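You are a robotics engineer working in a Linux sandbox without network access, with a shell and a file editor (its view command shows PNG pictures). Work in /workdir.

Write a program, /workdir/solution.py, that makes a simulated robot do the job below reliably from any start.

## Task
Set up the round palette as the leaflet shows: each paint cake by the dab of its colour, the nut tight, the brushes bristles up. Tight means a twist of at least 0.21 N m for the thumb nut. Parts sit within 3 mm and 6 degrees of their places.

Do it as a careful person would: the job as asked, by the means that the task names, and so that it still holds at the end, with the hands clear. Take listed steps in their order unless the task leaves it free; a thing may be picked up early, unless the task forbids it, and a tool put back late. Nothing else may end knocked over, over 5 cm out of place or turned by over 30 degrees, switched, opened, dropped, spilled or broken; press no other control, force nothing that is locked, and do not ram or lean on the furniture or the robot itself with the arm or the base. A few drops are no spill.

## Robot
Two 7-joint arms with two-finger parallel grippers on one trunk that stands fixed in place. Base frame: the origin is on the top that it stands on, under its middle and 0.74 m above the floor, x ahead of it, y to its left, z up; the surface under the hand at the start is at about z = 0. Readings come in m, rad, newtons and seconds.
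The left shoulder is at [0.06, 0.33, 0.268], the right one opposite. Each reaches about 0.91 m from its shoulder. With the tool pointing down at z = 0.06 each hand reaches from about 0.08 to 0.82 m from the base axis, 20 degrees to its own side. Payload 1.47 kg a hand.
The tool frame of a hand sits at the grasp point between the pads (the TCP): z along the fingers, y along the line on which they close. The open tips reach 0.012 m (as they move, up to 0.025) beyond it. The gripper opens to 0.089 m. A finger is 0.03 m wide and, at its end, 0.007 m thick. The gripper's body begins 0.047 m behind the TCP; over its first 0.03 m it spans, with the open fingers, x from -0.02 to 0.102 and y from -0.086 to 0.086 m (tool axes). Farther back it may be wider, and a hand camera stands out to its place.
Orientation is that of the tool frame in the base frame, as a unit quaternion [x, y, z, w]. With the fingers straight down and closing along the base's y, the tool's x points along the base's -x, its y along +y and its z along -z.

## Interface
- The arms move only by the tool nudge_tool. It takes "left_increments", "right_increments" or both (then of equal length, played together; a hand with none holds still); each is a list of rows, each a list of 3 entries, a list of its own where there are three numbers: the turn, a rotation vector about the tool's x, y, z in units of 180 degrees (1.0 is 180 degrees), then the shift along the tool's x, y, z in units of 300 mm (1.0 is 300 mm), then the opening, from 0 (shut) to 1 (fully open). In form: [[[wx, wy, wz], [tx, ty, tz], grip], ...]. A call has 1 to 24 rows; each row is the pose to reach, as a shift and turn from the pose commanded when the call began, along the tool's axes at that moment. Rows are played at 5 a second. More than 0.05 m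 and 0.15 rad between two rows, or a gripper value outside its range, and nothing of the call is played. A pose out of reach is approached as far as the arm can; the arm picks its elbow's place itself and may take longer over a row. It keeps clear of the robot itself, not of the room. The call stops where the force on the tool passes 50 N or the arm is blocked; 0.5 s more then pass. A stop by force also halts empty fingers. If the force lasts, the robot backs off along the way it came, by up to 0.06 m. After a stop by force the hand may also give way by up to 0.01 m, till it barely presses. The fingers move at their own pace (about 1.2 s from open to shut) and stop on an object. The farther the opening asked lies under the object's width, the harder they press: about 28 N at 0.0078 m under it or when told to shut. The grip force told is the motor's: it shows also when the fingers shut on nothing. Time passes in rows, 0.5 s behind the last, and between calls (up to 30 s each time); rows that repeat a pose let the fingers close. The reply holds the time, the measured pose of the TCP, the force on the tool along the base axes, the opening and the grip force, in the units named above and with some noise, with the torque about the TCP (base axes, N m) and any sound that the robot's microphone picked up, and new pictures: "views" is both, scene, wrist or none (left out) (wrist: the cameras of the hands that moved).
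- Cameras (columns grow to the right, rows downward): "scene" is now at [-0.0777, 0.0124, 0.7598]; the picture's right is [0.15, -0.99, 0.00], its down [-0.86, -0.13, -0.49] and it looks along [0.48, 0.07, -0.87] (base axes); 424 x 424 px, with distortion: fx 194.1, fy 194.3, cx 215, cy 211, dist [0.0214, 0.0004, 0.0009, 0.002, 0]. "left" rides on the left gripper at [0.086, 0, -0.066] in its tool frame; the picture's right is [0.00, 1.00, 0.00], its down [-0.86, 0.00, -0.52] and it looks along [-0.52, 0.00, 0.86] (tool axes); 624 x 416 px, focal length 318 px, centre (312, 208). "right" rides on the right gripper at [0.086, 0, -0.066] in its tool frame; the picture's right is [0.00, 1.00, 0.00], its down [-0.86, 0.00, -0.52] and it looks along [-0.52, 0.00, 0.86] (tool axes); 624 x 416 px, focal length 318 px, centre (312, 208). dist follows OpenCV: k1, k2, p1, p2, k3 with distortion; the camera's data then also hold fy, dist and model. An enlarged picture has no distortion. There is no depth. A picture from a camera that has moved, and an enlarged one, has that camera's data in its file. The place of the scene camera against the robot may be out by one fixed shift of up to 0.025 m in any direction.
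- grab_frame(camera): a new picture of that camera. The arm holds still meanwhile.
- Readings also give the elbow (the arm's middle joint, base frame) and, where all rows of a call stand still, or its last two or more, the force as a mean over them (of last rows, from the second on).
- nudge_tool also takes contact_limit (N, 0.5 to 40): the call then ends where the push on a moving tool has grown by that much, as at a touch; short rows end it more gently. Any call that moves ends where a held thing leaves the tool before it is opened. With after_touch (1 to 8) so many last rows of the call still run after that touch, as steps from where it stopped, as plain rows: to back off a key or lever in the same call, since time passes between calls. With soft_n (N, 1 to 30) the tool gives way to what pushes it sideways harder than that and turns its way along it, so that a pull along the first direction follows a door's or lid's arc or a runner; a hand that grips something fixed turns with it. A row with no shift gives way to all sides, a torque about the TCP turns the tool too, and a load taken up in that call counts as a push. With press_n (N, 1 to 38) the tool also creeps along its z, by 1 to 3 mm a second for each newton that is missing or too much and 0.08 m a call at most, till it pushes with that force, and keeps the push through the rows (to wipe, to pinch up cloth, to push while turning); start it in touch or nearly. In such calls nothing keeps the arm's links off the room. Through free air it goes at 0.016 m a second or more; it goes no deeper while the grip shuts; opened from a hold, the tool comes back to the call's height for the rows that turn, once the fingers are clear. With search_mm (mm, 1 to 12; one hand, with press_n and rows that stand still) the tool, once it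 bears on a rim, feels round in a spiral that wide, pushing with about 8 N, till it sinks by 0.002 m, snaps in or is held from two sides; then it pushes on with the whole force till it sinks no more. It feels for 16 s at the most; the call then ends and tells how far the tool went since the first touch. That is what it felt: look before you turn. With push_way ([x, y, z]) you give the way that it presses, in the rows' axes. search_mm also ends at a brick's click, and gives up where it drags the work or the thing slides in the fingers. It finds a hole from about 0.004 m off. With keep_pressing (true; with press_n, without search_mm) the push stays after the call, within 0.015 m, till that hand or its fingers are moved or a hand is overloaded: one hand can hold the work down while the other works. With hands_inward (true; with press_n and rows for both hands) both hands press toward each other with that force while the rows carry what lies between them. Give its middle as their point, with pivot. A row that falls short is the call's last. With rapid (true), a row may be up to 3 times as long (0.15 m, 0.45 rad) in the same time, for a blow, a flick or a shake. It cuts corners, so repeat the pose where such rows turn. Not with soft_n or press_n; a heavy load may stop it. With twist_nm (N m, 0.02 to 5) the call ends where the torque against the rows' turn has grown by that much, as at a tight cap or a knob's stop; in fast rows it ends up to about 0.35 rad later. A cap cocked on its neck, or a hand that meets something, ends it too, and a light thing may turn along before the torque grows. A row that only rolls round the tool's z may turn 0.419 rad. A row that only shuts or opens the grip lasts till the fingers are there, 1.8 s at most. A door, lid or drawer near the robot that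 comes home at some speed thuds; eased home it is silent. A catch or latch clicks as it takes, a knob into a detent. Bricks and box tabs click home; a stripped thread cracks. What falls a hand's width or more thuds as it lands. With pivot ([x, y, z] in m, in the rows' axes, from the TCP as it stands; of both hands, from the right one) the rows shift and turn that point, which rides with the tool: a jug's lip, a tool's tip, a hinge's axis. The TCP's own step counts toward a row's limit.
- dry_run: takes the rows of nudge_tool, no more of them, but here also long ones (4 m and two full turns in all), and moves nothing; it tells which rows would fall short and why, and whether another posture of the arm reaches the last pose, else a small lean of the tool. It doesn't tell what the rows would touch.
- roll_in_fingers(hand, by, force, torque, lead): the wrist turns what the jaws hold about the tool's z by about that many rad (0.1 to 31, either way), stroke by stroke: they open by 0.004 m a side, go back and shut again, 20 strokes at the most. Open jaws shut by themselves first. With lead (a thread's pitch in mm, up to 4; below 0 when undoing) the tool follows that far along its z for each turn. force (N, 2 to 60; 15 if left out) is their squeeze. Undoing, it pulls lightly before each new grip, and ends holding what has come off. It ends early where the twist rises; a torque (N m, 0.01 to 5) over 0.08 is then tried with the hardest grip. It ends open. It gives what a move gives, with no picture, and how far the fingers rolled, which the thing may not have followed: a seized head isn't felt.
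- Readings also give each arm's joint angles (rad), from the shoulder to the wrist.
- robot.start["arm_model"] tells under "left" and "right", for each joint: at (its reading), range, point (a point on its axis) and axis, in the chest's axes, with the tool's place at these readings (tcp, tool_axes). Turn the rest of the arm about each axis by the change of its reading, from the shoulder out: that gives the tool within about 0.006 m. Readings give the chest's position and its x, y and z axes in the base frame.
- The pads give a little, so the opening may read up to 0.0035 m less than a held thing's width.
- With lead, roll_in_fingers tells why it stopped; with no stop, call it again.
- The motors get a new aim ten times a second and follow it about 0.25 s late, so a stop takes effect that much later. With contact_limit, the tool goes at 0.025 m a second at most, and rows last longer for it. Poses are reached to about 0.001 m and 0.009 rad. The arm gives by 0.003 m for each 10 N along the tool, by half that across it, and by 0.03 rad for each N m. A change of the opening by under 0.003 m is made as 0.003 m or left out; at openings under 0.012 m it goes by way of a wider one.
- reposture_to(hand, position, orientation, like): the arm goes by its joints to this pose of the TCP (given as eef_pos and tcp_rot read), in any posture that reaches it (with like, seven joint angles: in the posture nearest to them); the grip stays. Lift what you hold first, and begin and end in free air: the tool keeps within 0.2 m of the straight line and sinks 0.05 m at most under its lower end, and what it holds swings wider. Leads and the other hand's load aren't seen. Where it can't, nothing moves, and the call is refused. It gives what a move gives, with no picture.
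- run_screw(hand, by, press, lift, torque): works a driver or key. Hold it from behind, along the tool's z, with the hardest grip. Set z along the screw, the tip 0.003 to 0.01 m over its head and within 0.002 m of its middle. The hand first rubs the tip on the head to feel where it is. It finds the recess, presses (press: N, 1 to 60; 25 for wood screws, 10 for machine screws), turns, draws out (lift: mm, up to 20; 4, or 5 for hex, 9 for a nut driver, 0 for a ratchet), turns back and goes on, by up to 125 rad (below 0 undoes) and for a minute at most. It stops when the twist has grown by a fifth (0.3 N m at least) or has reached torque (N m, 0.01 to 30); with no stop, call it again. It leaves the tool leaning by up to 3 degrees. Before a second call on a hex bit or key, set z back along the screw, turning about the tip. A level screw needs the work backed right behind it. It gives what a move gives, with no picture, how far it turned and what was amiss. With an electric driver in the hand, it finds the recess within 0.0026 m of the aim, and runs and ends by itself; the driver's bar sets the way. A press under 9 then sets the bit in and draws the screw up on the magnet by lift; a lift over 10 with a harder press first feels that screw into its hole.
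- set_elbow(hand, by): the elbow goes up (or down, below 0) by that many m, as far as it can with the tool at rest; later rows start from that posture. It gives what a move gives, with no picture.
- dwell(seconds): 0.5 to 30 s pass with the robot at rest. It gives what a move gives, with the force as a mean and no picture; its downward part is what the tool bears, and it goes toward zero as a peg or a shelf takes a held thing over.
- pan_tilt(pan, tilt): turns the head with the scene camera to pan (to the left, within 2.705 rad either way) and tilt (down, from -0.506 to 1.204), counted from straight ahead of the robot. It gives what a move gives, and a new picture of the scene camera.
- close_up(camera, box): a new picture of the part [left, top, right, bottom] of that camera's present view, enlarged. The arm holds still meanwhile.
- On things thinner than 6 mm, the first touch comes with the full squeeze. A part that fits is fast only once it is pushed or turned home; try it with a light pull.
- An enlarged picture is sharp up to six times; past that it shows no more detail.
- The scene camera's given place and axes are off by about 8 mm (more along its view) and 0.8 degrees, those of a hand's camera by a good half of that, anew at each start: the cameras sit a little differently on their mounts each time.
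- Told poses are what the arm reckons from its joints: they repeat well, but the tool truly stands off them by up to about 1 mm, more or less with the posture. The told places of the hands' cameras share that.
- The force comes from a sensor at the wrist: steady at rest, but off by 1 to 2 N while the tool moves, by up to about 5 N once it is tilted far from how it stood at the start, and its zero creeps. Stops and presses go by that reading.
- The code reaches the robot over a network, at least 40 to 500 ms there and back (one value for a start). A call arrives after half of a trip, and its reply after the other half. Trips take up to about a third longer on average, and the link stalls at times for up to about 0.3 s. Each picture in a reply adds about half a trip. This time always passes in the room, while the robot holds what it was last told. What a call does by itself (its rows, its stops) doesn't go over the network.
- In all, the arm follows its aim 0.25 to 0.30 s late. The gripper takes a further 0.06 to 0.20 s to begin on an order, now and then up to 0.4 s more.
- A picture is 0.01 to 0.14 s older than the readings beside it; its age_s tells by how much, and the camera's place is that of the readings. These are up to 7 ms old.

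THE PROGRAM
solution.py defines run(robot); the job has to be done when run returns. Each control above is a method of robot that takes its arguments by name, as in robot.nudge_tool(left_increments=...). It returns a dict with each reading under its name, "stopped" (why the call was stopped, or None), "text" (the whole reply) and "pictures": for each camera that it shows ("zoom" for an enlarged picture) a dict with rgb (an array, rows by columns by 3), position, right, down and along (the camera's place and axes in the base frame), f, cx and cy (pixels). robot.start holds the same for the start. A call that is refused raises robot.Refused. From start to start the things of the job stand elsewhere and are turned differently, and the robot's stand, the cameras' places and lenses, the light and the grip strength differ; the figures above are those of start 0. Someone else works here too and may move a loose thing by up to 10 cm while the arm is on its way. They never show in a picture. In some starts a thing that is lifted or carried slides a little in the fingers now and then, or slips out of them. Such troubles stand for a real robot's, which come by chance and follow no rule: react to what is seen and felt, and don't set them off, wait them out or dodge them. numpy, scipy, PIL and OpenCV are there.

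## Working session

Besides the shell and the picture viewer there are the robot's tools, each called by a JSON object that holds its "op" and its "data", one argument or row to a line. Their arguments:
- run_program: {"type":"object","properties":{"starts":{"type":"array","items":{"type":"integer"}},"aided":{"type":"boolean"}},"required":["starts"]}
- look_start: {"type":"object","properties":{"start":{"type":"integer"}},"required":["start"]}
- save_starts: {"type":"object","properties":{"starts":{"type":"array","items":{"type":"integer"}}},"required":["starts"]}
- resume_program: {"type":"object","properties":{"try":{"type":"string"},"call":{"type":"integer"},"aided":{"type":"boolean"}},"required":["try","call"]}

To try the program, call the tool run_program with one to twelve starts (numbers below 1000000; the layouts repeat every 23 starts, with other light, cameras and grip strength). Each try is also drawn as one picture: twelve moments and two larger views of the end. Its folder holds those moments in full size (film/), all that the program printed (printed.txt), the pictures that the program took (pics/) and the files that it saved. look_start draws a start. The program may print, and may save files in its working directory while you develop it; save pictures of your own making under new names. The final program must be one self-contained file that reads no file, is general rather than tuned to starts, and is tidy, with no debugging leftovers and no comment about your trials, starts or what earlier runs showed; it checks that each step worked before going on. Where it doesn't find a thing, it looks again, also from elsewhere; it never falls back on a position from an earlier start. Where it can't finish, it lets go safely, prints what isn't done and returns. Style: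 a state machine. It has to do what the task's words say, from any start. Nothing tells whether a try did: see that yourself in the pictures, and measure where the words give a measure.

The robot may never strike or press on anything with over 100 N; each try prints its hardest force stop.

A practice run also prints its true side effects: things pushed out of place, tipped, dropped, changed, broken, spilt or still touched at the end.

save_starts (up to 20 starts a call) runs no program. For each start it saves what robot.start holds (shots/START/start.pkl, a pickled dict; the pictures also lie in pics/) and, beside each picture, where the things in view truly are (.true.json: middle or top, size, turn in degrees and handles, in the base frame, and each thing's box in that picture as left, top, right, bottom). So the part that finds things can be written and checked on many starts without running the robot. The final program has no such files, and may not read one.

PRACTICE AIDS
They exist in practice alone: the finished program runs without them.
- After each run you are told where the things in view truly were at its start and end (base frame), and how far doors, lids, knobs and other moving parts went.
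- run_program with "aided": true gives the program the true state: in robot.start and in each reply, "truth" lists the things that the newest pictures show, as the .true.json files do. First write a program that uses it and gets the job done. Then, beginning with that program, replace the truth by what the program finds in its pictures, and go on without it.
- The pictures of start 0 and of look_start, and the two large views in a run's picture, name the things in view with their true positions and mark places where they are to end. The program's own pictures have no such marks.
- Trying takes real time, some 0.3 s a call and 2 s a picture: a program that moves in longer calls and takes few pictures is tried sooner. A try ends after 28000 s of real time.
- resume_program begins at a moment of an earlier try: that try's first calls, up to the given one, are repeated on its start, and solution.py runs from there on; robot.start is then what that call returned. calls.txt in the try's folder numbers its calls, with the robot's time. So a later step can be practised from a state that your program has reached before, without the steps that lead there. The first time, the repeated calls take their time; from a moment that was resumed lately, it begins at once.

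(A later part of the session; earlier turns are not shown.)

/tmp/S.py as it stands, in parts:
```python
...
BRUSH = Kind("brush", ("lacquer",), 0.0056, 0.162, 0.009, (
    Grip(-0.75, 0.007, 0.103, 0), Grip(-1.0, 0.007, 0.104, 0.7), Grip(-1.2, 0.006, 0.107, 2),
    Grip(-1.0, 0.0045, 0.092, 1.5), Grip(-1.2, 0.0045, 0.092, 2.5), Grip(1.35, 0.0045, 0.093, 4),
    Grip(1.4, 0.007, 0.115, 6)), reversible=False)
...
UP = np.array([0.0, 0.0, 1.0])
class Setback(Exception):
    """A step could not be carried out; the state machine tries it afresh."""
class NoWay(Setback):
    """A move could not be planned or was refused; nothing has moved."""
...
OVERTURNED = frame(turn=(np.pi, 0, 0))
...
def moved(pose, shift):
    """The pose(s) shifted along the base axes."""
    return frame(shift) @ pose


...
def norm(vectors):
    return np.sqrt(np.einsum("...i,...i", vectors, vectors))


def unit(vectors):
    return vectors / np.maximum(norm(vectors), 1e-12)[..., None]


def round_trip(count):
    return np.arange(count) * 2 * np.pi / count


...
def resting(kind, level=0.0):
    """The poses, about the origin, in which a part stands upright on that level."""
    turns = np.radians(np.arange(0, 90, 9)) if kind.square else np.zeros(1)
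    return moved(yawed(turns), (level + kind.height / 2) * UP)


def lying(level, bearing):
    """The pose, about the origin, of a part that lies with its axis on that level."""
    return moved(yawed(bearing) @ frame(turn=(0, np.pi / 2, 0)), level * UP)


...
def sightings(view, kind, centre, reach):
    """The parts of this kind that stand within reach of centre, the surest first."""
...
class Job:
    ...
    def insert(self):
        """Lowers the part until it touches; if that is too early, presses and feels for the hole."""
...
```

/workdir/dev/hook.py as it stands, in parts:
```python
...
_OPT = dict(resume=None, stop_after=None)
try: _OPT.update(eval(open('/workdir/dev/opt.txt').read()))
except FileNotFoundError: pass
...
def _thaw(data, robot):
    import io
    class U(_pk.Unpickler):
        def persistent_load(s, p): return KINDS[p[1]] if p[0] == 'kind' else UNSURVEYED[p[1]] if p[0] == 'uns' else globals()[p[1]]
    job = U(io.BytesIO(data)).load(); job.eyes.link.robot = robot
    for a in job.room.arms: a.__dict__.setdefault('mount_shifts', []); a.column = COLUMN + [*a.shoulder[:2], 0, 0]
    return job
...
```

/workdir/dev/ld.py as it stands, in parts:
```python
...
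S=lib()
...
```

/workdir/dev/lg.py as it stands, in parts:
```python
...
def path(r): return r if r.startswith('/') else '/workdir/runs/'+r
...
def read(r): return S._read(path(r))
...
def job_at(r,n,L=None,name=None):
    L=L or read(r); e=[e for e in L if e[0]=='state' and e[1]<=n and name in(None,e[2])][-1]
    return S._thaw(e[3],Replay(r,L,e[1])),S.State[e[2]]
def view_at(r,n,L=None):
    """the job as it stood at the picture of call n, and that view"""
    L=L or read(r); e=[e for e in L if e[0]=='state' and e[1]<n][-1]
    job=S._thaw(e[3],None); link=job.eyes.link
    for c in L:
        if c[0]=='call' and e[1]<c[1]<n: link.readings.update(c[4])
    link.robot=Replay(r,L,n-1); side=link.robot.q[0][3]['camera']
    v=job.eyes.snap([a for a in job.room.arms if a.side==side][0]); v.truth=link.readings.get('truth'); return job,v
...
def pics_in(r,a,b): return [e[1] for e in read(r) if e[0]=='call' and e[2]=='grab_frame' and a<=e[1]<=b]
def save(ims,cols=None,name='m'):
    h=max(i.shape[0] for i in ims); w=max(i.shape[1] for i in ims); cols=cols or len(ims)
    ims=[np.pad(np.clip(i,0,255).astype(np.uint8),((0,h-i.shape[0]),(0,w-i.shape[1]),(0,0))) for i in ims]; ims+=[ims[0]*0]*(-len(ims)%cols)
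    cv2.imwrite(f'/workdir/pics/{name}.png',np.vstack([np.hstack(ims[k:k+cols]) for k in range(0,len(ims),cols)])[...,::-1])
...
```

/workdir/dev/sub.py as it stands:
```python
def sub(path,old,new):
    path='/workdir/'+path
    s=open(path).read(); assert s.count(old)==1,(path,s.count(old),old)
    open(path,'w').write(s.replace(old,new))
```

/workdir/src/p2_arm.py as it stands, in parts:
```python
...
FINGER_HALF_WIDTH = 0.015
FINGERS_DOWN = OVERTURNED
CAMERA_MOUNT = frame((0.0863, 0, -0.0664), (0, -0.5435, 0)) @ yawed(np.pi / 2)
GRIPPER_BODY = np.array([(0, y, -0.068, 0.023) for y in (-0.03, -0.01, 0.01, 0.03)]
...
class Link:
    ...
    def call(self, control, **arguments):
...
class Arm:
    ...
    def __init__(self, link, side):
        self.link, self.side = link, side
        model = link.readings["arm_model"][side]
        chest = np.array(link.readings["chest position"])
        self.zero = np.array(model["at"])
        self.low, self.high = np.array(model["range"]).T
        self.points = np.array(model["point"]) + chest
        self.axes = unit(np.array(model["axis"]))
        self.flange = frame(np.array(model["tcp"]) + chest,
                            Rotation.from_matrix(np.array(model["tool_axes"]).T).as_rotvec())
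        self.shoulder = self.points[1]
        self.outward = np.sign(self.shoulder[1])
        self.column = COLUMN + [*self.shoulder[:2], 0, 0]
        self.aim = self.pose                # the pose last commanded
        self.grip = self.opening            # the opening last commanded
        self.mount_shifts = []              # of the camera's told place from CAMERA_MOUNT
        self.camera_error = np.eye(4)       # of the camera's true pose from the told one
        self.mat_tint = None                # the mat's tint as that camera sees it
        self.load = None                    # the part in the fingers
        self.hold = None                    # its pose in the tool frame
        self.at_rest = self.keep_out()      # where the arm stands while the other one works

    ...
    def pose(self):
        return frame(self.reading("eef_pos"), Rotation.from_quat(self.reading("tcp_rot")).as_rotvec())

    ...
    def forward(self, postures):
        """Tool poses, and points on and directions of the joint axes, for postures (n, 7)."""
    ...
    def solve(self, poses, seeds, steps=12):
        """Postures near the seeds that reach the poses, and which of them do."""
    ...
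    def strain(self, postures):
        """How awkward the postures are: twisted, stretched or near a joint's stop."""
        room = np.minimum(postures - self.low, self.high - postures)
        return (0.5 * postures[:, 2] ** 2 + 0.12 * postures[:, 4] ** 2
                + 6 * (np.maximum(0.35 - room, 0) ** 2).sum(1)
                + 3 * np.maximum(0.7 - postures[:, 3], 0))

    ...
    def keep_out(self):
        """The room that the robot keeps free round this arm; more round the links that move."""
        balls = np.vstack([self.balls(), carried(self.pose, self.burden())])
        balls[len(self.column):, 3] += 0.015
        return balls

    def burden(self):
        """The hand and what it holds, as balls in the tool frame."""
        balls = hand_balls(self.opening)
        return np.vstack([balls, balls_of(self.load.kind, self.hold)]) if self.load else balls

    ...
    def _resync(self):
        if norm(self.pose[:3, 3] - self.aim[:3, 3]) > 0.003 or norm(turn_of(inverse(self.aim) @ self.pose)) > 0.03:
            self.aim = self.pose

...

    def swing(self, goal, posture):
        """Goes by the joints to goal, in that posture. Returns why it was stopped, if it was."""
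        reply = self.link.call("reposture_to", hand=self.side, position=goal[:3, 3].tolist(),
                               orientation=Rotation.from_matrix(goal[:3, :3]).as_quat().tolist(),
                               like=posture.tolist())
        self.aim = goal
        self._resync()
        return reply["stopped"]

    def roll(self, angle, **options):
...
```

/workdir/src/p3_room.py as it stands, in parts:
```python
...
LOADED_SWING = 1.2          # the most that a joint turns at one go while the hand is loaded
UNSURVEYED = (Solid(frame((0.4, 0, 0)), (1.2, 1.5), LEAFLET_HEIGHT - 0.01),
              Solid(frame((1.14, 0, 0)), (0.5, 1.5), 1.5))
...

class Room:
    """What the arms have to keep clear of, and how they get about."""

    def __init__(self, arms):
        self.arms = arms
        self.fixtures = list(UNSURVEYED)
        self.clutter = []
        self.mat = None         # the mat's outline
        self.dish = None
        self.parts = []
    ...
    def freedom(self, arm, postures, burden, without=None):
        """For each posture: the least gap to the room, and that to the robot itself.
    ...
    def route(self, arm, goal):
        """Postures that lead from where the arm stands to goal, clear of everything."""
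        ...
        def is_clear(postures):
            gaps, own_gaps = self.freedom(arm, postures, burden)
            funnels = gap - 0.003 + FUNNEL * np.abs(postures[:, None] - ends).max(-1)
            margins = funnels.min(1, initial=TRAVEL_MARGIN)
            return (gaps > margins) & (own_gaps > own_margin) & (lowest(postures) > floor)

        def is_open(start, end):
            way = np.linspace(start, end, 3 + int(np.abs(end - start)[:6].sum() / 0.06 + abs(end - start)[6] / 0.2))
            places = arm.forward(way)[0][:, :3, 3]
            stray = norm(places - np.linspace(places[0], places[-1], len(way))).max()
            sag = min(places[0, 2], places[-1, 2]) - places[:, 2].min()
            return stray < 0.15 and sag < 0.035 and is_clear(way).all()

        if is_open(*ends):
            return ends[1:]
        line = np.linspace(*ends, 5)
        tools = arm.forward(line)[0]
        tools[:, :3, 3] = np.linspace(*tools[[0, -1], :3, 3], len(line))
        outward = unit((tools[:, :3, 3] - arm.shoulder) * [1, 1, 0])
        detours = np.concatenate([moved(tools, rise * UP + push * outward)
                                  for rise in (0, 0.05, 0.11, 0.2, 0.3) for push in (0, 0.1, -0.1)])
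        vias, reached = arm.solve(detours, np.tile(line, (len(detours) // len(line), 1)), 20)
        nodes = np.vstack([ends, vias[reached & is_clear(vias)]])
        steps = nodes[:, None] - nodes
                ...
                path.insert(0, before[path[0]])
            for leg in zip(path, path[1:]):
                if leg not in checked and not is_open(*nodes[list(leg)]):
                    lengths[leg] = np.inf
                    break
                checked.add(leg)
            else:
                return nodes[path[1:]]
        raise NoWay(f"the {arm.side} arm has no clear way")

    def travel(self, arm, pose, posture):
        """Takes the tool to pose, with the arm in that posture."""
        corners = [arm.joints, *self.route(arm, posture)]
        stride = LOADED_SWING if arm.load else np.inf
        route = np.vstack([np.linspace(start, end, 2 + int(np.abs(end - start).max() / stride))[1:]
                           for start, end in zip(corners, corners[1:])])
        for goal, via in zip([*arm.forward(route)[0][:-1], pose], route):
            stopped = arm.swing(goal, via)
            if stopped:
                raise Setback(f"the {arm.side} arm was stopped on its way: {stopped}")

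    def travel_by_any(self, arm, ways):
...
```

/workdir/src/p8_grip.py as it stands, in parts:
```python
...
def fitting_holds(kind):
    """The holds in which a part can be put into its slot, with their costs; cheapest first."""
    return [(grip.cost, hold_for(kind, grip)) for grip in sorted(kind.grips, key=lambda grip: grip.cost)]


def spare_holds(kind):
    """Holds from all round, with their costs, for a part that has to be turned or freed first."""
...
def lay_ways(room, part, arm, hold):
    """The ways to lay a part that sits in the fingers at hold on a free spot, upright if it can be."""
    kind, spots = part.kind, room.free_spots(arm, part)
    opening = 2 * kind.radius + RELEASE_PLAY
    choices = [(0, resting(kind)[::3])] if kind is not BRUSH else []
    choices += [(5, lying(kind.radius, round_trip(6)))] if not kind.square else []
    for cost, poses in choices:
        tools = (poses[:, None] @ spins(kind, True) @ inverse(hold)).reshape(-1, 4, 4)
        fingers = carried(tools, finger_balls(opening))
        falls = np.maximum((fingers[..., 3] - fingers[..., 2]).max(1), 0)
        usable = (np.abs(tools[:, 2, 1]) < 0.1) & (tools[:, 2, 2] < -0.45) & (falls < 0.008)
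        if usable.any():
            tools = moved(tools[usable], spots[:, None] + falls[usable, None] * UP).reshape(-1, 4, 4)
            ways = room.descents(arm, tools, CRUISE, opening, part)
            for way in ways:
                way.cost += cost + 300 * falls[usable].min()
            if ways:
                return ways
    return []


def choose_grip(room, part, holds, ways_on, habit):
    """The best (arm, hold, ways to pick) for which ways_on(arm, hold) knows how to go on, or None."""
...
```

{"op": "resume_program", "data": {
  "try": "025_start52",
  "call": 303,
  "aided": true
}}

```text
start 52: the program ran to its end; ended at 566 s after 25 calls; force stops 0; side effects: pa brown is still touched; picture: runs/026_start52/film.png
truly, at the start (base frame, m): palette dish middle [0.35, 0.08, 0.05], turned -90.0 degrees; yellow paint cake middle [0.404, 0.286, 0.01], turned -92.0 degrees; orange paint cake middle [0.251, 0.261, 0.01], turned -132.0 degrees; red paint cake middle [0.149, -0.167, 0.01], turned 20.0 degrees; pink paint cake middle [0.231, -0.209, 0.01], turned -77.0 degrees; purple paint cake middle [0.358, -0.187, 0.01], turned -97.0 degrees; blue paint cake middle [0.363, -0.094, 0.01], turned -90.0 degrees; teal paint cake middle [0.396, 0.352, 0.01], turned -28.0 degrees; green paint cake middle [0.194, -0.101, 0.01], turned 170.0 degrees; beige paint cake middle [0.082, 0.216, 0.01], turned -106.0 degrees; brown paint cake middle [0.311, 0.376, 0.01], turned 46.0 degrees; grey paint cake middle [0.455, -0.121, 0.01], turned 84.0 degrees; black paint cake middle [0.316, 0.281, 0.01], turned -87.0 degrees; brush plate middle [0.496, 0.295, 0.007], turned 33.0 degrees; brush plate middle [0.562, 0.395, 0.007], turned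 30.0 degrees; spacer sleeve middle [0.517, -0.119, 0.025], turned 96.0 degrees
truly, at the end (base frame, m): palette dish middle [0.35, 0.08, 0.05], turned -90.0 degrees; yellow paint cake middle [0.445, 0.079, 0.022], turned 149.0 degrees; orange paint cake middle [0.433, 0.032, 0.022], turned -52.0 degrees; red paint cake middle [0.397, -0.002, 0.022], turned 139.0 degrees; pink paint cake middle [0.35, -0.016, 0.022], turned 64.0 degrees; purple paint cake middle [0.302, -0.003, 0.022], turned -42.0 degrees; blue paint cake middle [0.267, 0.032, 0.022], turned -31.0 degrees; teal paint cake middle [0.254, 0.08, 0.022], turned -148.0 degrees; green paint cake middle [0.268, 0.128, 0.022], turned -96.0 degrees; beige paint cake middle [0.082, 0.216, 0.01], turned -106.0 degrees; brown paint cake middle [0.454, 0.338, 0.185], turned 21.0 degrees; grey paint cake middle [0.398, 0.162, 0.022], turned 85.0 degrees; black paint cake middle [0.433, 0.127, 0.022], turned 93.0 degrees; brush plate middle [0.496, 0.295, 0.007], turned 33.0 degrees; brush plate middle [0.562, 0.395, 0.007], turned 30.0 degrees; spacer sleeve middle [0.517, -0.119, 0.025], turned 96.0 degrees
4   2.68  2.54 -0.62 -2.27] [[-0.02 -0.41 -0.27  2.64  0.77  0.81 -2.47]
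 [-0.08 -0.32 -0.1   2.58  0.29  1.16 -2.42]]
0 ok [ 0.43 -0.46 -0.38  2.67  2.32 -0.44 -2.3 ] [ 0.43 -0.46 -0.39  2.67  2.32 -0.44 -2.29]
1 ok [ 0.37 -0.45 -0.37  2.67  2.1  -0.26 -2.32] [ 0.39 -0.46 -0.38  2.68  2.04 -0.27 -2.27]
2 ok [ 0.3  -0.45 -0.35  2.66  1.88 -0.09 -2.34] [ 0.25 -0.45 -0.31  2.68  1.83 -0.06 -2.29]
3 ok [ 0.24 -0.44 -0.34  2.66  1.66  0.09 -2.37] [ 0.25 -0.44 -0.35  2.65  1.68  0.09 -2.4 ]
4 ok [ 0.17 -0.43 -0.32  2.65  1.43  0.27 -2.39] [ 0.16 -0.43 -0.31  2.65  1.45  0.28 -2.41]
5 ok [ 0.11 -0.42 -0.31  2.65  1.21  0.45 -2.42] [ 0.14 -0.43 -0.33  2.64  1.2   0.44 -2.41]
6 ok [ 0.04 -0.42 -0.29  2.64  0.99  0.63 -2.44] [ 0.05 -0.42 -0.3   2.64  0.98  0.63 -2.43]
7 ok [-0.02 -0.41 -0.27  2.64  0.77  0.81 -2.47] [ 0.01 -0.41 -0.3   2.64  0.75  0.8  -2.46]
back refused
glide back None [ 0.07 -0.42 -0.32  2.64  0.97  0.62 -2.43] [ 0.06 -0.42 -0.31  2.64  0.98  0.63 -2.44]
glide back None [ 0.13 -0.43 -0.33  2.65  1.2   0.44 -2.41] [ 0.1  -0.42 -0.3   2.64  1.2   0.45 -2.4 ]
glide back None [ 0.19 -0.43 -0.34  2.65  1.42  0.27 -2.39] [ 0.1  -0.42 -0.26  2.65  1.45  0.3  -2.4 ]
glide back None [ 0.25 -0.44 -0.35  2.66  1.65  0.09 -2.36] [ 0.1  -0.43 -0.22  2.67  1.63  0.15 -2.33]
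glide back None [ 0.31 -0.45 -0.36  2.66  1.87 -0.09 -2.34] [ 0.1  -0.43 -0.17  2.7   1.77 -0.01 -2.19]
glide back None [ 0.37 -0.45 -0.37  2.67  2.09 -0.27 -2.32] [-0.21 -0.53  0.17  2.9   1.21  0.02 -1.32]
glide back None [ 0.44 -0.46 -0.39  2.67  2.32 -0.44 -2.29] [-0.57 -0.8   0.53  3.04  0.94  0.35 -0.75]
glide back None [ 0.5  -0.47 -0.4   2.68  2.54 -0.62 -2.27] [-0.58 -1.08  0.56  3.1   0.67  0.75 -0.31]
glide None [-0.51 -1.    0.45  3.04  0.68  0.75 -0.58] [-0.49 -0.99  0.43  3.04  0.66  0.74 -0.56]
glide None [-0.44 -0.92  0.35  2.98  0.7   0.76 -0.85] [-0.4  -0.91  0.3   2.99  0.65  0.74 -0.82]
glide None [-0.37 -0.83  0.24  2.92  0.71  0.77 -1.12] [-0.33 -0.82  0.2   2.93  0.67  0.75 -1.09]
glide None [-0.3  -0.75  0.14  2.87  0.72  0.78 -1.39] [-0.24 -0.74  0.08  2.87  0.67  0.75 -1.36]
glide None [-0.23 -0.66  0.04  2.81  0.73  0.79 -1.66] [-0.16 -0.66 -0.03  2.81  0.68  0.76 -1.62]
glide None [-0.16 -0.58 -0.07  2.75  0.74  0.79 -1.93] [-0.08 -0.58 -0.14  2.76  0.7   0.76 -1.89]
glide None [-0.09 -0.49 -0.17  2.69  0.76  0.8  -2.2 ] [-0.02 -0.5  -0.24  2.69  0.71  0.78 -2.16]
glide None [-0.02 -0.41 -0.27  2.64  0.77  0.81 -2.47] [ 0.04 -0.42 -0.34  2.64  0.74  0.78 -2.44]
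```

```bash
cd /workdir; cat dev/sub.py; cat > /tmp/e.py <<'E'
import sys; sys.path[:0]=['/workdir/dev']
from sub import sub
sub('src/p2_arm.py','''    def swing(self, goal, posture):
        """Goes by the joints to goal, in that posture. Returns why it was stopped, if it was."""
        reply = self.link.call("reposture_to", hand=self.side, position=goal[:3, 3].tolist(),
                               orientation=Rotation.from_matrix(goal[:3, :3]).as_quat().tolist(),
                               like=posture.tolist())
        self.aim = goal
        self._resync()
        return reply["stopped"]
''','''    def swing(self, posture, goal=None, halvings=3):
        """Goes by the joints to that posture, or to goal in the like of it; by halves if refused."""
        goal = self.forward(posture[None])[0][0] if goal is None else goal
        try:
            reply = self.link.call("reposture_to", hand=self.side, position=goal[:3, 3].tolist(),
                                   orientation=Rotation.from_matrix(goal[:3, :3]).as_quat().tolist(),
                                   like=posture.tolist())
        except NoWay:
            if not halvings or not self.load:
                raise
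            self.swing((self.joints + posture) / 2, None, halvings - 1)
            self.swing(posture, goal, halvings - 1)
            return
        self.aim = goal
        self._resync()
        if reply["stopped"]:
            raise Setback(f"the {self.side} arm was stopped on its way: {reply['stopped']}")
''')
sub('src/p3_room.py','''        for goal, via in zip([*arm.forward(route)[0][:-1], pose], route):
            stopped = arm.swing(goal, via)
            if stopped:
                raise Setback(f"the {arm.side} arm was stopped on its way: {stopped}")
''','''        for via in route[:-1]:
            arm.swing(via)
        arm.swing(posture, pose)
''')
sub('src/p2_arm.py','''        self.low, self.high = np.array(model["range"]).T
''','''        self.low, self.high = np.array(model["range"]).T
        self.high[3] = min(self.high[3], ELBOW_FOLD)
''')
sub('src/p2_arm.py','''FINGERS_DOWN = OVERTURNED
''','''ELBOW_FOLD = 3.1            # beyond this angle the forearm comes too near the upper arm
FINGERS_DOWN = OVERTURNED
''') if 'FINGERS_DOWN = OVERTURNED' in open('/workdir/src/p2_arm.py').read() else print('where?')
E
python3 /tmp/e.py; grep -n "FINGERS_DOWN =" src/*
```

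```text
def sub(path,old,new):
    path='/workdir/'+path
    s=open(path).read(); assert s.count(old)==1,(path,s.count(old),old)
    open(path,'w').write(s.replace(old,new))
src/p2_arm.py:8:FINGERS_DOWN = OVERTURNED
```

```bash
cd /workdir; cat > /tmp/e.py <<'E'
import sys; sys.path[:0]=['/workdir/dev']
from sub import sub
s=open('/workdir/src/p3_room.py').read()
a=s.index("        line = np.linspace(*ends, 5)"); b=s.index('        raise NoWay(f"the {arm.side} arm has no clear way")')
s=s[:a]+'''        for vias in waypoints(arm, ends):
            nodes = np.vstack([ends, vias[is_clear(vias)]])
            path = shortest_path(nodes, is_open)
            if path:
                return nodes[path[1:]]
'''+s[b:]
s=s.replace('''class Room:
''','''def waypoints(arm, ends):
    """Sets of postures for a way between the ends: over and beside the straight way, then scattered."""
    line = np.linspace(*ends, 5)
    tools = arm.forward(line)[0]
    tools[:, :3, 3] = np.linspace(*tools[[0, -1], :3, 3], len(line))
    outward = unit((tools[:, :3, 3] - arm.shoulder) * [1, 1, 0])
    detours = np.concatenate([moved(tools, rise * UP + push * outward)
                              for rise in (0, 0.05, 0.11, 0.2, 0.3) for push in (0, 0.1, -0.1)])
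    vias, reached = arm.solve(detours, np.tile(line, (len(detours) // len(line), 1)), 20)
    yield vias[reached]
    scattered = np.random.default_rng(0).normal(np.repeat(vias, 4, 0), SCATTER)
    yield np.clip(np.vstack([vias, scattered]), arm.low + 0.1, arm.high - 0.1)


def shortest_path(nodes, is_open):
    """The indices of the postures on a short open way from the first to the second, or None."""
    steps = nodes[:, None] - nodes
    lengths = 0.8 + np.abs(steps).max(-1) + 0.5 * norm(steps) + 0.3 * norm(steps[..., :6]) ** 2
    checked = set()
    for _ in range(100 + len(nodes)):
        distances, before = dijkstra(lengths, indices=0, return_predecessors=True)
        if np.isinf(distances[1]):
            break
        path = [1]
        while path[0] != 0:
            path.insert(0, before[path[0]])
        for leg in zip(path, path[1:]):
            if leg not in checked and not is_open(*nodes[list(leg)]):
                lengths[leg] = np.inf
                break
            checked.add(leg)
        else:
            return path
    return None


class Room:
''')
s=s.replace('''UNSURVEYED = (''','''SCATTER = (0.35, 0.25, 0.3, 0.15, 0.3, 0.3, 1.2)        # of spare waypoints, joint by joint
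UNSURVEYED = (''',1)
open('/workdir/src/p3_room.py','w').write(s)
sub('src/p2_arm.py','''        """How awkward the postures are: twisted, stretched or near a joint's stop."""''','''        """How awkward the postures are: twisted, stretched, bent back or near a joint's stop."""''')
sub('src/p2_arm.py','''+ 3 * np.maximum(0.7 - postures[:, 3], 0))''','''+ 3 * np.maximum(0.7 - postures[:, 3], 0) + 1.5 * np.maximum(0.2 - postures[:, 5], 0))''')
sub('src/p8_grip.py','''    choices = [(0, resting(kind)[::3])] if kind is not BRUSH else []
    choices += [(5, lying(kind.radius, round_trip(6)))] if not kind.square else []
    for cost, poses in choices:''','''    choices = [(0, 0.008, resting(kind)[::3])] if kind is not BRUSH else []
    choices += [(5, 0.02, lying(kind.radius, round_trip(6)))] if not kind.square else []
    for cost, longest_fall, poses in choices:''')
sub('src/p8_grip.py','(falls < 0.008)','(falls < longest_fall)')
E
python3 /tmp/e.py
cat > dev/routes.py <<'E'
import sys; sys.path[:0]=['/workdir/dev']
from lg import *
import time
rng=np.random.default_rng(0)
tot=fail=legs=0; t0=time.time(); worst=0
for r in ['025_start56','025_start50','025_start53','025_start48']:
    L=read(r)
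    e=[e for e in L if e[0]=='state' and e[2]=='CHOOSE'][14]
    job=S._thaw(e[3],None); link=job.eyes.link; room=job.room
    for arm in room.arms:
        other=room.other(arm)
        pk=[c for c in L if c[0]=='call' and c[2]=='reposture_to' and c[3]['hand']==other.side and abs(abs(c[3]['position'][1])-0.66)<0.005]
        link.readings.update(pk[0][4]); other.at_rest=other.keep_out()
        P=np.array([c[4][arm.side+'_joint angles'] for c in L if c[0]=='call' and c[2]=='reposture_to' and c[3]['hand']==arm.side])
        g,o=room.freedom(arm,P,arm.burden()); P=P[(g>0.03)&(o>0.03)]
        f=0
        for k in range(25):
            a,b=P[rng.choice(len(P),2,replace=False)]
            link.readings[arm.side+'_joint angles']=a; t=time.time()
            try: legs+=len(room.route(arm,b))
            except S.NoWay: f+=1
            tot+=1; worst=max(worst,time.time()-t)
        fail+=f; print(r,arm.side,len(P),f)
print(tot,fail,legs/(tot-fail),time.time()-t0,worst)
E
python3 dev/routes.py
cat > /tmp/c.py <<'E'
import sys,time; sys.path[:0]=['/workdir/dev']
from lg import *
from functools import partial
np.set_printoptions(precision=2,suppress=True,linewidth=200)
r='025_start56'
for n in (76,78,82,369,411):
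    job,st=job_at(r,n,name='APPROACH'); room=job.room; part=job.part
    ch=S.choose_grip(room,part,S.fitting_holds(part.kind),partial(S.place_ways,room,part,job.slot),job.arm) or S.choose_grip(room, part, S.spare_holds(part.kind), partial(S.lay_ways, room, part), job.arm)
    arm,hold,picks=ch
    print(n,arm.side,part.pose[:3,3],arm.joints,len(picks))
    job.eyes.link.readings[arm.side+'_width']=2*part.kind.radius+S.FINGER_PLAY
    for w in picks[:2]:
        t=time.time()
        try: ok=room.route(arm,w.posture)
        except S.NoWay: ok=False
        print(round(w.cost,2),w.index,round(time.time()-t,1),ok)
E
python3 /tmp/c.py
```

```text
025_start56 left 87 0
025_start56 right 98 0
025_start50 left 227 4
025_start50 right 392 1
025_start53 left 295 0
025_start53 right 201 2
025_start48 left 105 1
025_start48 right 84 0
200 8 1.453125 47.28432250022888 4.87734580039978
76 right [-0.01 -0.23  0.01] [ 0.9  -0.32  0.05  2.56 -0.01  1.19 -0.1 ] 14
1.05 7 3.9 False
1.05 7 3.8 False
78 right [-0.01 -0.23  0.01] [ 0.9  -0.35  0.05  2.52 -0.    1.25 -0.1 ] 14
5.45 7 4.3 False
5.45 7 4.5 False
82 left [-0.01 -0.23  0.01] [-0.27 -0.46 -0.62  1.98 -0.26  1.55  0.21] 6
4.61 17 3.9 False
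7.8 16 2.1 False
369 left [-0.02  0.21  0.01] [ 0.19 -0.03  0.14  2.35 -0.15  0.92  2.31] 4
1.58 0 2.6 [[ 1.62 -1.17  0.31  2.48 -0.45  1.84  2.95]
 [ 2.59 -0.44  0.11  2.77 -0.26  1.48  2.79]]
1.65 0 2.5 [[ 1.67 -1.17  0.28  2.48 -0.47  1.85  2.95]
 [ 2.7  -0.44 -0.01  2.77 -0.29  1.49  2.83]]
411 left [-0.02  0.21  0.01] [-0.25 -0.47 -0.64  1.98 -0.27  1.55 -1.88] 4
1.58 0 0.2 [[ 0.35 -0.93 -0.25  1.74 -0.4   2.43 -0.88]
 [ 1.99 -0.78  0.32  2.13  0.21  2.28  1.97]
 [ 2.59 -0.44  0.11  2.77 -0.26  1.48  2.79]]
1.65 0 0.2 [[ 0.37 -0.93 -0.26  1.74 -0.4   2.44 -0.86]
 [ 2.07 -0.76  0.27  2.13  0.21  2.28  2.03]
 [ 2.7  -0.44 -0.01  2.77 -0.29  1.49  2.83]]
```

```bash
cd /workdir; cat > /tmp/d.py <<'E'
import sys,time; sys.path[:0]=['/workdir/dev']
from lg import *
np.set_printoptions(precision=3,suppress=True,linewidth=200)
job,st=job_at('025_start56',76,name='APPROACH'); room=job.room; arm=room.arms[1]
j1=np.linspace(0.9,2.26,6)
for t in [(-1.15,2.45,1.85),(-1.15,2.2,2.1),(-1.0,2.2,1.9),(-1.0,2.45,1.6),(-0.9,2.0,2.2),(-1.3,2.3,1.6),(-1.3,2.3,1.0)]:
  for j7 in (0,1.5,3,-1.5):
    Q=np.array([[a,t[0],0,t[1],0,t[2],j7] for a in j1]); print(t,j7,room.freedom(arm,Q,arm.burden())[1],arm.forward(Q)[0][3,:3,3],arm.forward(Q)[0][3,:3,2])
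E
python3 /tmp/d.py
```

```text
(-1.15, 2.45, 1.85) 0 [0.089 0.089 0.089 0.08  0.076 0.089] [ 0.04  -0.194  0.354] [ 0.001 -0.008 -1.   ]
(-1.15, 2.45, 1.85) 1.5 [0.069 0.069 0.069 0.069 0.069 0.069] [ 0.04  -0.194  0.354] [ 0.001 -0.008 -1.   ]
(-1.15, 2.45, 1.85) 3 [0.086 0.086 0.086 0.086 0.086 0.086] [ 0.04  -0.194  0.354] [ 0.001 -0.008 -1.   ]
(-1.15, 2.45, 1.85) -1.5 [0.069 0.069 0.069 0.069 0.069 0.069] [ 0.04  -0.194  0.354] [ 0.001 -0.008 -1.   ]
(-1.15, 2.2, 2.1) 0 [0.104 0.104 0.104 0.104 0.104 0.104] [ 0.048 -0.244  0.426] [ 0.001 -0.008 -1.   ]
(-1.15, 2.2, 2.1) 1.5 [0.1 0.1 0.1 0.1 0.1 0.1] [ 0.048 -0.245  0.426] [ 0.001 -0.008 -1.   ]
(-1.15, 2.2, 2.1) 3 [0.102 0.102 0.102 0.102 0.102 0.102] [ 0.048 -0.245  0.426] [ 0.001 -0.008 -1.   ]
(-1.15, 2.2, 2.1) -1.5 [0.1 0.1 0.1 0.1 0.1 0.1] [ 0.047 -0.245  0.426] [ 0.001 -0.008 -1.   ]
(-1.0, 2.2, 1.9) 0 [0.147 0.147 0.124 0.07  0.06  0.102] [ 0.037 -0.173  0.423] [-0.006  0.041 -0.999]
(-1.0, 2.2, 1.9) 1.5 [0.132 0.132 0.132 0.091 0.087 0.114] [ 0.037 -0.173  0.423] [-0.006  0.041 -0.999]
(-1.0, 2.2, 1.9) 3 [0.145 0.145 0.135 0.112 0.105 0.115] [ 0.037 -0.173  0.423] [-0.006  0.041 -0.999]
(-1.0, 2.2, 1.9) -1.5 [0.132 0.127 0.119 0.097 0.084 0.115] [ 0.037 -0.173  0.423] [-0.006  0.041 -0.999]
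(-1.0, 2.45, 1.6) 0 [0.156 0.124 0.095 0.029 0.018 0.088] [ 0.03  -0.122  0.35 ] [-0.013  0.09  -0.996]
(-1.0, 2.45, 1.6) 1.5 [0.127 0.127 0.104 0.046 0.044 0.074] [ 0.03  -0.122  0.35 ] [-0.013  0.09  -0.996]
(-1.0, 2.45, 1.6) 3 [0.12  0.12  0.104 0.065 0.064 0.086] [ 0.03  -0.122  0.35 ] [-0.013  0.09  -0.996]
(-1.0, 2.45, 1.6) -1.5 [0.127 0.097 0.074 0.053 0.039 0.097] [ 0.029 -0.122  0.35 ] [-0.013  0.09  -0.996]
(-0.9, 2.0, 2.2) 0 [0.145 0.145 0.126 0.102 0.094 0.104] [ 0.044 -0.222  0.46 ] [ 0.023 -0.156 -0.987]
(-0.9, 2.0, 2.2) 1.5 [0.136 0.136 0.126 0.102 0.094 0.104] [ 0.044 -0.222  0.46 ] [ 0.023 -0.156 -0.987]
(-0.9, 2.0, 2.2) 3 [0.144 0.144 0.126 0.102 0.095 0.104] [ 0.044 -0.222  0.46 ] [ 0.023 -0.156 -0.987]
(-0.9, 2.0, 2.2) -1.5 [0.136 0.136 0.126 0.102 0.094 0.104] [ 0.044 -0.222  0.46 ] [ 0.023 -0.156 -0.987]
(-1.3, 2.3, 1.6) 0 [0.182 0.17  0.138 0.112 0.101 0.125] [ 0.035 -0.161  0.475] [-0.075  0.51  -0.857]
(-1.3, 2.3, 1.6) 1.5 [0.169 0.169 0.142 0.111 0.107 0.133] [ 0.035 -0.161  0.475] [-0.075  0.51  -0.857]
(-1.3, 2.3, 1.6) 3 [0.164 0.164 0.142 0.132 0.126 0.13 ] [ 0.035 -0.162  0.475] [-0.075  0.51  -0.857]
(-1.3, 2.3, 1.6) -1.5 [0.167 0.147 0.147 0.112 0.108 0.129] [ 0.035 -0.161  0.475] [-0.075  0.51  -0.857]
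(-1.3, 2.3, 1.0) 0 [0.173 0.138 0.112 0.073 0.06  0.077] [ 0.026 -0.098  0.614] [-0.132  0.9   -0.416]
(-1.3, 2.3, 1.0) 1.5 [0.182 0.159 0.117 0.073 0.059 0.079] [ 0.026 -0.098  0.614] [-0.132  0.9   -0.416]
(-1.3, 2.3, 1.0) 3 [0.178 0.146 0.112 0.078 0.07  0.083] [ 0.026 -0.098  0.613] [-0.132  0.9   -0.416]
(-1.3, 2.3, 1.0) -1.5 [0.145 0.112 0.1   0.075 0.06  0.077] [ 0.026 -0.098  0.614] [-0.132  0.9   -0.416]
```

```bash
cd /workdir; cat > /tmp/e.py <<'E'
import sys; sys.path[:0]=['/workdir/dev']
from sub import sub
sub('src/p3_room.py','''    yield vias[reached]
    scattered = np.random.default_rng(0).normal(np.repeat(vias, 4, 0), SCATTER)
    yield np.clip(np.vstack([vias, scattered]), arm.low + 0.1, arm.high - 0.1)
''','''    yield vias[reached]
    tucked = np.c_[line[:, 0], np.tile(TUCKED, (len(line), 1)), line[:, 6]]
    yield np.vstack([vias[reached], tucked, (tucked + line) / 2])
''')
sub('src/p3_room.py','''SCATTER = (0.35, 0.25, 0.3, 0.15, 0.3, 0.3, 1.2)        # of spare waypoints, joint by joint
''','''TUCKED = (-1.15, 0, 2.2, 0, 2.1)        # joints 2 to 6 with the hand drawn up to the shoulder
''')
E
cp src/p3_room.py /tmp/p3_scatter.py; python3 /tmp/e.py; python3 dev/routes.py; python3 /tmp/c.py
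```

```text
025_start56 left 87 0
025_start56 right 98 0
025_start50 left 227 4
025_start50 right 392 2
025_start53 left 295 0
025_start53 right 201 2
025_start48 left 105 1
025_start48 right 84 0
200 9 1.4450261780104712 39.19254183769226 3.9117860794067383
76 right [-0.01 -0.23  0.01] [ 0.9  -0.32  0.05  2.56 -0.01  1.19 -0.1 ] 14
1.05 7 1.9 [[ 1.92 -1.15  0.    2.2   0.    2.1  -0.07]
 [ 2.26 -0.56  0.01  2.78 -0.04  1.52 -0.06]]
1.05 7 2.0 [[ 1.92 -1.15  0.    2.2   0.    2.1  -0.07]
 [ 2.25 -0.56  0.01  2.78 -0.03  1.52 -0.06]]
78 right [-0.01 -0.23  0.01] [ 0.9  -0.35  0.05  2.52 -0.    1.25 -0.1 ] 14
5.45 7 1.7 [[ 1.92 -1.15  0.    2.2   0.    2.1  -0.07]
 [ 2.26 -0.56  0.01  2.78 -0.04  1.52 -0.06]]
5.45 7 1.7 [[ 1.91 -1.15  0.    2.2   0.    2.1  -0.07]
 [ 2.25 -0.56  0.01  2.78 -0.03  1.52 -0.06]]
82 left [-0.01 -0.23  0.01] [-0.27 -0.46 -0.62  1.98 -0.26  1.55  0.21] 6
4.61 17 1.7 False
7.8 16 1.5 False
369 left [-0.02  0.21  0.01] [ 0.19 -0.03  0.14  2.35 -0.15  0.92  2.31] 4
1.58 0 2.0 [[ 1.39 -1.15  0.    2.2   0.    2.1   2.55]
 [ 2.59 -0.44  0.11  2.77 -0.26  1.48  2.79]]
1.65 0 1.8 [[ 1.45 -1.15  0.    2.2   0.    2.1   2.57]
 [ 2.7  -0.44 -0.01  2.77 -0.29  1.49  2.83]]
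411 left [-0.02  0.21  0.01] [-0.25 -0.47 -0.64  1.98 -0.27  1.55 -1.88] 4
1.58 0 0.2 [[ 0.35 -0.93 -0.25  1.74 -0.4   2.43 -0.88]
 [ 1.99 -0.78  0.32  2.13  0.21  2.28  1.97]
 [ 2.59 -0.44  0.11  2.77 -0.26  1.48  2.79]]
1.65 0 0.2 [[ 0.37 -0.93 -0.26  1.74 -0.4   2.44 -0.86]
 [ 2.07 -0.76  0.27  2.13  0.21  2.28  2.03]
 [ 2.7  -0.44 -0.01  2.77 -0.29  1.49  2.83]]
```

```bash
cd /workdir; cat > /tmp/e.py <<'E'
import sys; sys.path[:0]=['/workdir/dev']
from sub import sub
sub('src/p3_room.py','''    yield vias[reached]
    tucked = np.c_[line[:, 0], np.tile(TUCKED, (len(line), 1)), line[:, 6]]
    yield np.vstack([vias[reached], tucked, (tucked + line) / 2])
''','''    tucked = np.c_[line[:, 0], np.tile(TUCKED, (len(line), 1)), line[:, 6]]
    return np.vstack([vias[reached], tucked, (tucked + line) / 2])
''')
sub('src/p3_room.py','''"""Sets of postures for a way between the ends: over and beside the straight way, then scattered."""''','''"""Postures by which a way between the ends may lead: over or beside the straight way, or tucked."""''')
sub('src/p3_room.py','''        for vias in waypoints(arm, ends):
            nodes = np.vstack([ends, vias[is_clear(vias)]])
            path = shortest_path(nodes, is_open)
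            if path:
                return nodes[path[1:]]
        raise NoWay(f"the {arm.side} arm has no clear way")
''','''        vias = waypoints(arm, ends)
        nodes = np.vstack([ends, vias[is_clear(vias)]])
        path = shortest_path(nodes, is_open)
        if path is None:
            raise NoWay(f"the {arm.side} arm has no clear way")
        return nodes[path[1:]]
''')
sub('src/p3_room.py','for _ in range(100 + len(nodes)):','for _ in range(300):')
sub('dev/routes.py','except S.NoWay: f+=1','except S.NoWay: f+=1; print(a.round(1),b.round(1))')
E
python3 /tmp/e.py; python3 dev/routes.py
```

```text
025_start56 left 87 0
025_start56 right 98 0
[-0.1 -0.1 -0.1  2.7 -1.2  0.2  1.6] [ 2.4  0.3  0.1  2.1 -0.5  1.6  2.7]
[-0.  -0.3  0.3  2.6 -0.1  0.9  2.2] [ 2.6 -0.1  0.2  2.6 -0.7  1.4  2.6]
025_start50 left 227 2
[ 0.5  0.1  0.   2.2 -0.2  0.9  1.9] [ 2.  -0.6  0.2  2.9  0.2  1.3  0.2]
025_start50 right 392 1
025_start53 left 295 0
[ 2.3  0.2  0.1  2.1 -0.3  1.2  1.7] [ 0.5 -0.3 -0.1  1.7 -0.2  1.8  2.5]
[ 2.3  0.2  0.1  2.1 -0.3  1.2  1.7] [ 0.8 -0.1  0.1  2.4  0.   0.8  1.5]
025_start53 right 201 2
[-0.9 -0.4 -0.2  2.  -0.1  1.5  1. ] [ 2.4 -0.8 -0.7  2.9  2.2 -0.7  0.8]
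025_start48 left 105 1
025_start48 right 84 0
200 6 1.4639175257731958 31.19750452041626 2.829730272293091
```

```bash
cd /workdir; cat runs/025_start50/printed.txt; cat > /tmp/c.py <<'E'
import sys,time; sys.path[:0]=['/workdir/dev']
from lg import *
np.set_printoptions(precision=3,suppress=True,linewidth=200)
ims=[]
for r in ('025_start50','025_start53','025_start54'):
    st=[e for e in read(r) if e[0]=='state' and e[2]=='SEARCH' and 'sleeve' in e[4]][0]
    ps=pics_in(r,st[1],st[1]+14); print(r,st[1],ps)
    for n in ps[:2]:
        job,v=view_at(r,n); part=job.part
        T=[t for t in v.truth or [] if t['name']=='spacer sleeve']
        print(n,T and (T[0]['centre']), [(s.pose[:3,3],s.merit) for s in S.sightings(v,S.SLEEVE,v.middle,0.4)])
        ims.append(v.image)
save(ims,2)
E
python3 /tmp/c.py
```

```text
DROP red paint cake
grasp: the red paint cake has left the fingers
DROP brown paint cake
grasp: the brown paint cake has left the fingers
DROP brush plate
grasp: the brush plate has left the fingers
DROP spacer sleeve
grasp: the spacer sleeve has left the fingers
search: the spacer sleeve is not to be found
search: the spacer sleeve is not to be found
search: the spacer sleeve is not to be found
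search: the spacer sleeve is not to be found
search: the spacer sleeve is not to be found
DEV STOP
calls 1285 sim 2618 real 3113 cpu 623
025_start50 395 [398, 400, 402, 404, 406, 408]
398 [0.468, -0.151, 0.025] [(array([ 0.466, -0.152,  0.025]), np.float64(0.9190488241086205)), (array([ 0.756, -0.267,  0.025]), np.float64(0.668753069773515)), (array([ 0.761, -0.177,  0.025]), np.float64(0.6491300376592488)), (array([ 0.718, -0.273,  0.025]), np.float64(0.6352335566070185)), (array([ 0.72 , -0.091,  0.025]), np.float64(0.6305007560245183)), (array([ 0.717, -0.16 ,  0.025]), np.float64(0.608066507707826)), (array([ 0.708, -0.138,  0.025]), np.float64(0.603686804329687))]
400 [0.468, -0.151, 0.025] [(array([ 0.466, -0.151,  0.025]), np.float64(0.7232214811799426))]
025_start53 371 [374, 376, 379, 381, 383, 385]
374 [0.514, -0.019, 0.025] [(array([ 0.515, -0.019,  0.025]), np.float64(0.978530446890351))]
376 [0.514, -0.019, 0.025] [(array([ 0.515, -0.019,  0.025]), np.float64(0.9424527329803305)), (array([0.814, 0.016, 0.025]), np.float64(0.6167788042468126))]
025_start54 389 [392, 394, 396, 398, 400, 402]
392 [0.484, -0.23, 0.025] [(array([ 0.484, -0.23 ,  0.025]), np.float64(0.9778611411105793))]
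394 [0.484, -0.23, 0.025] []
```

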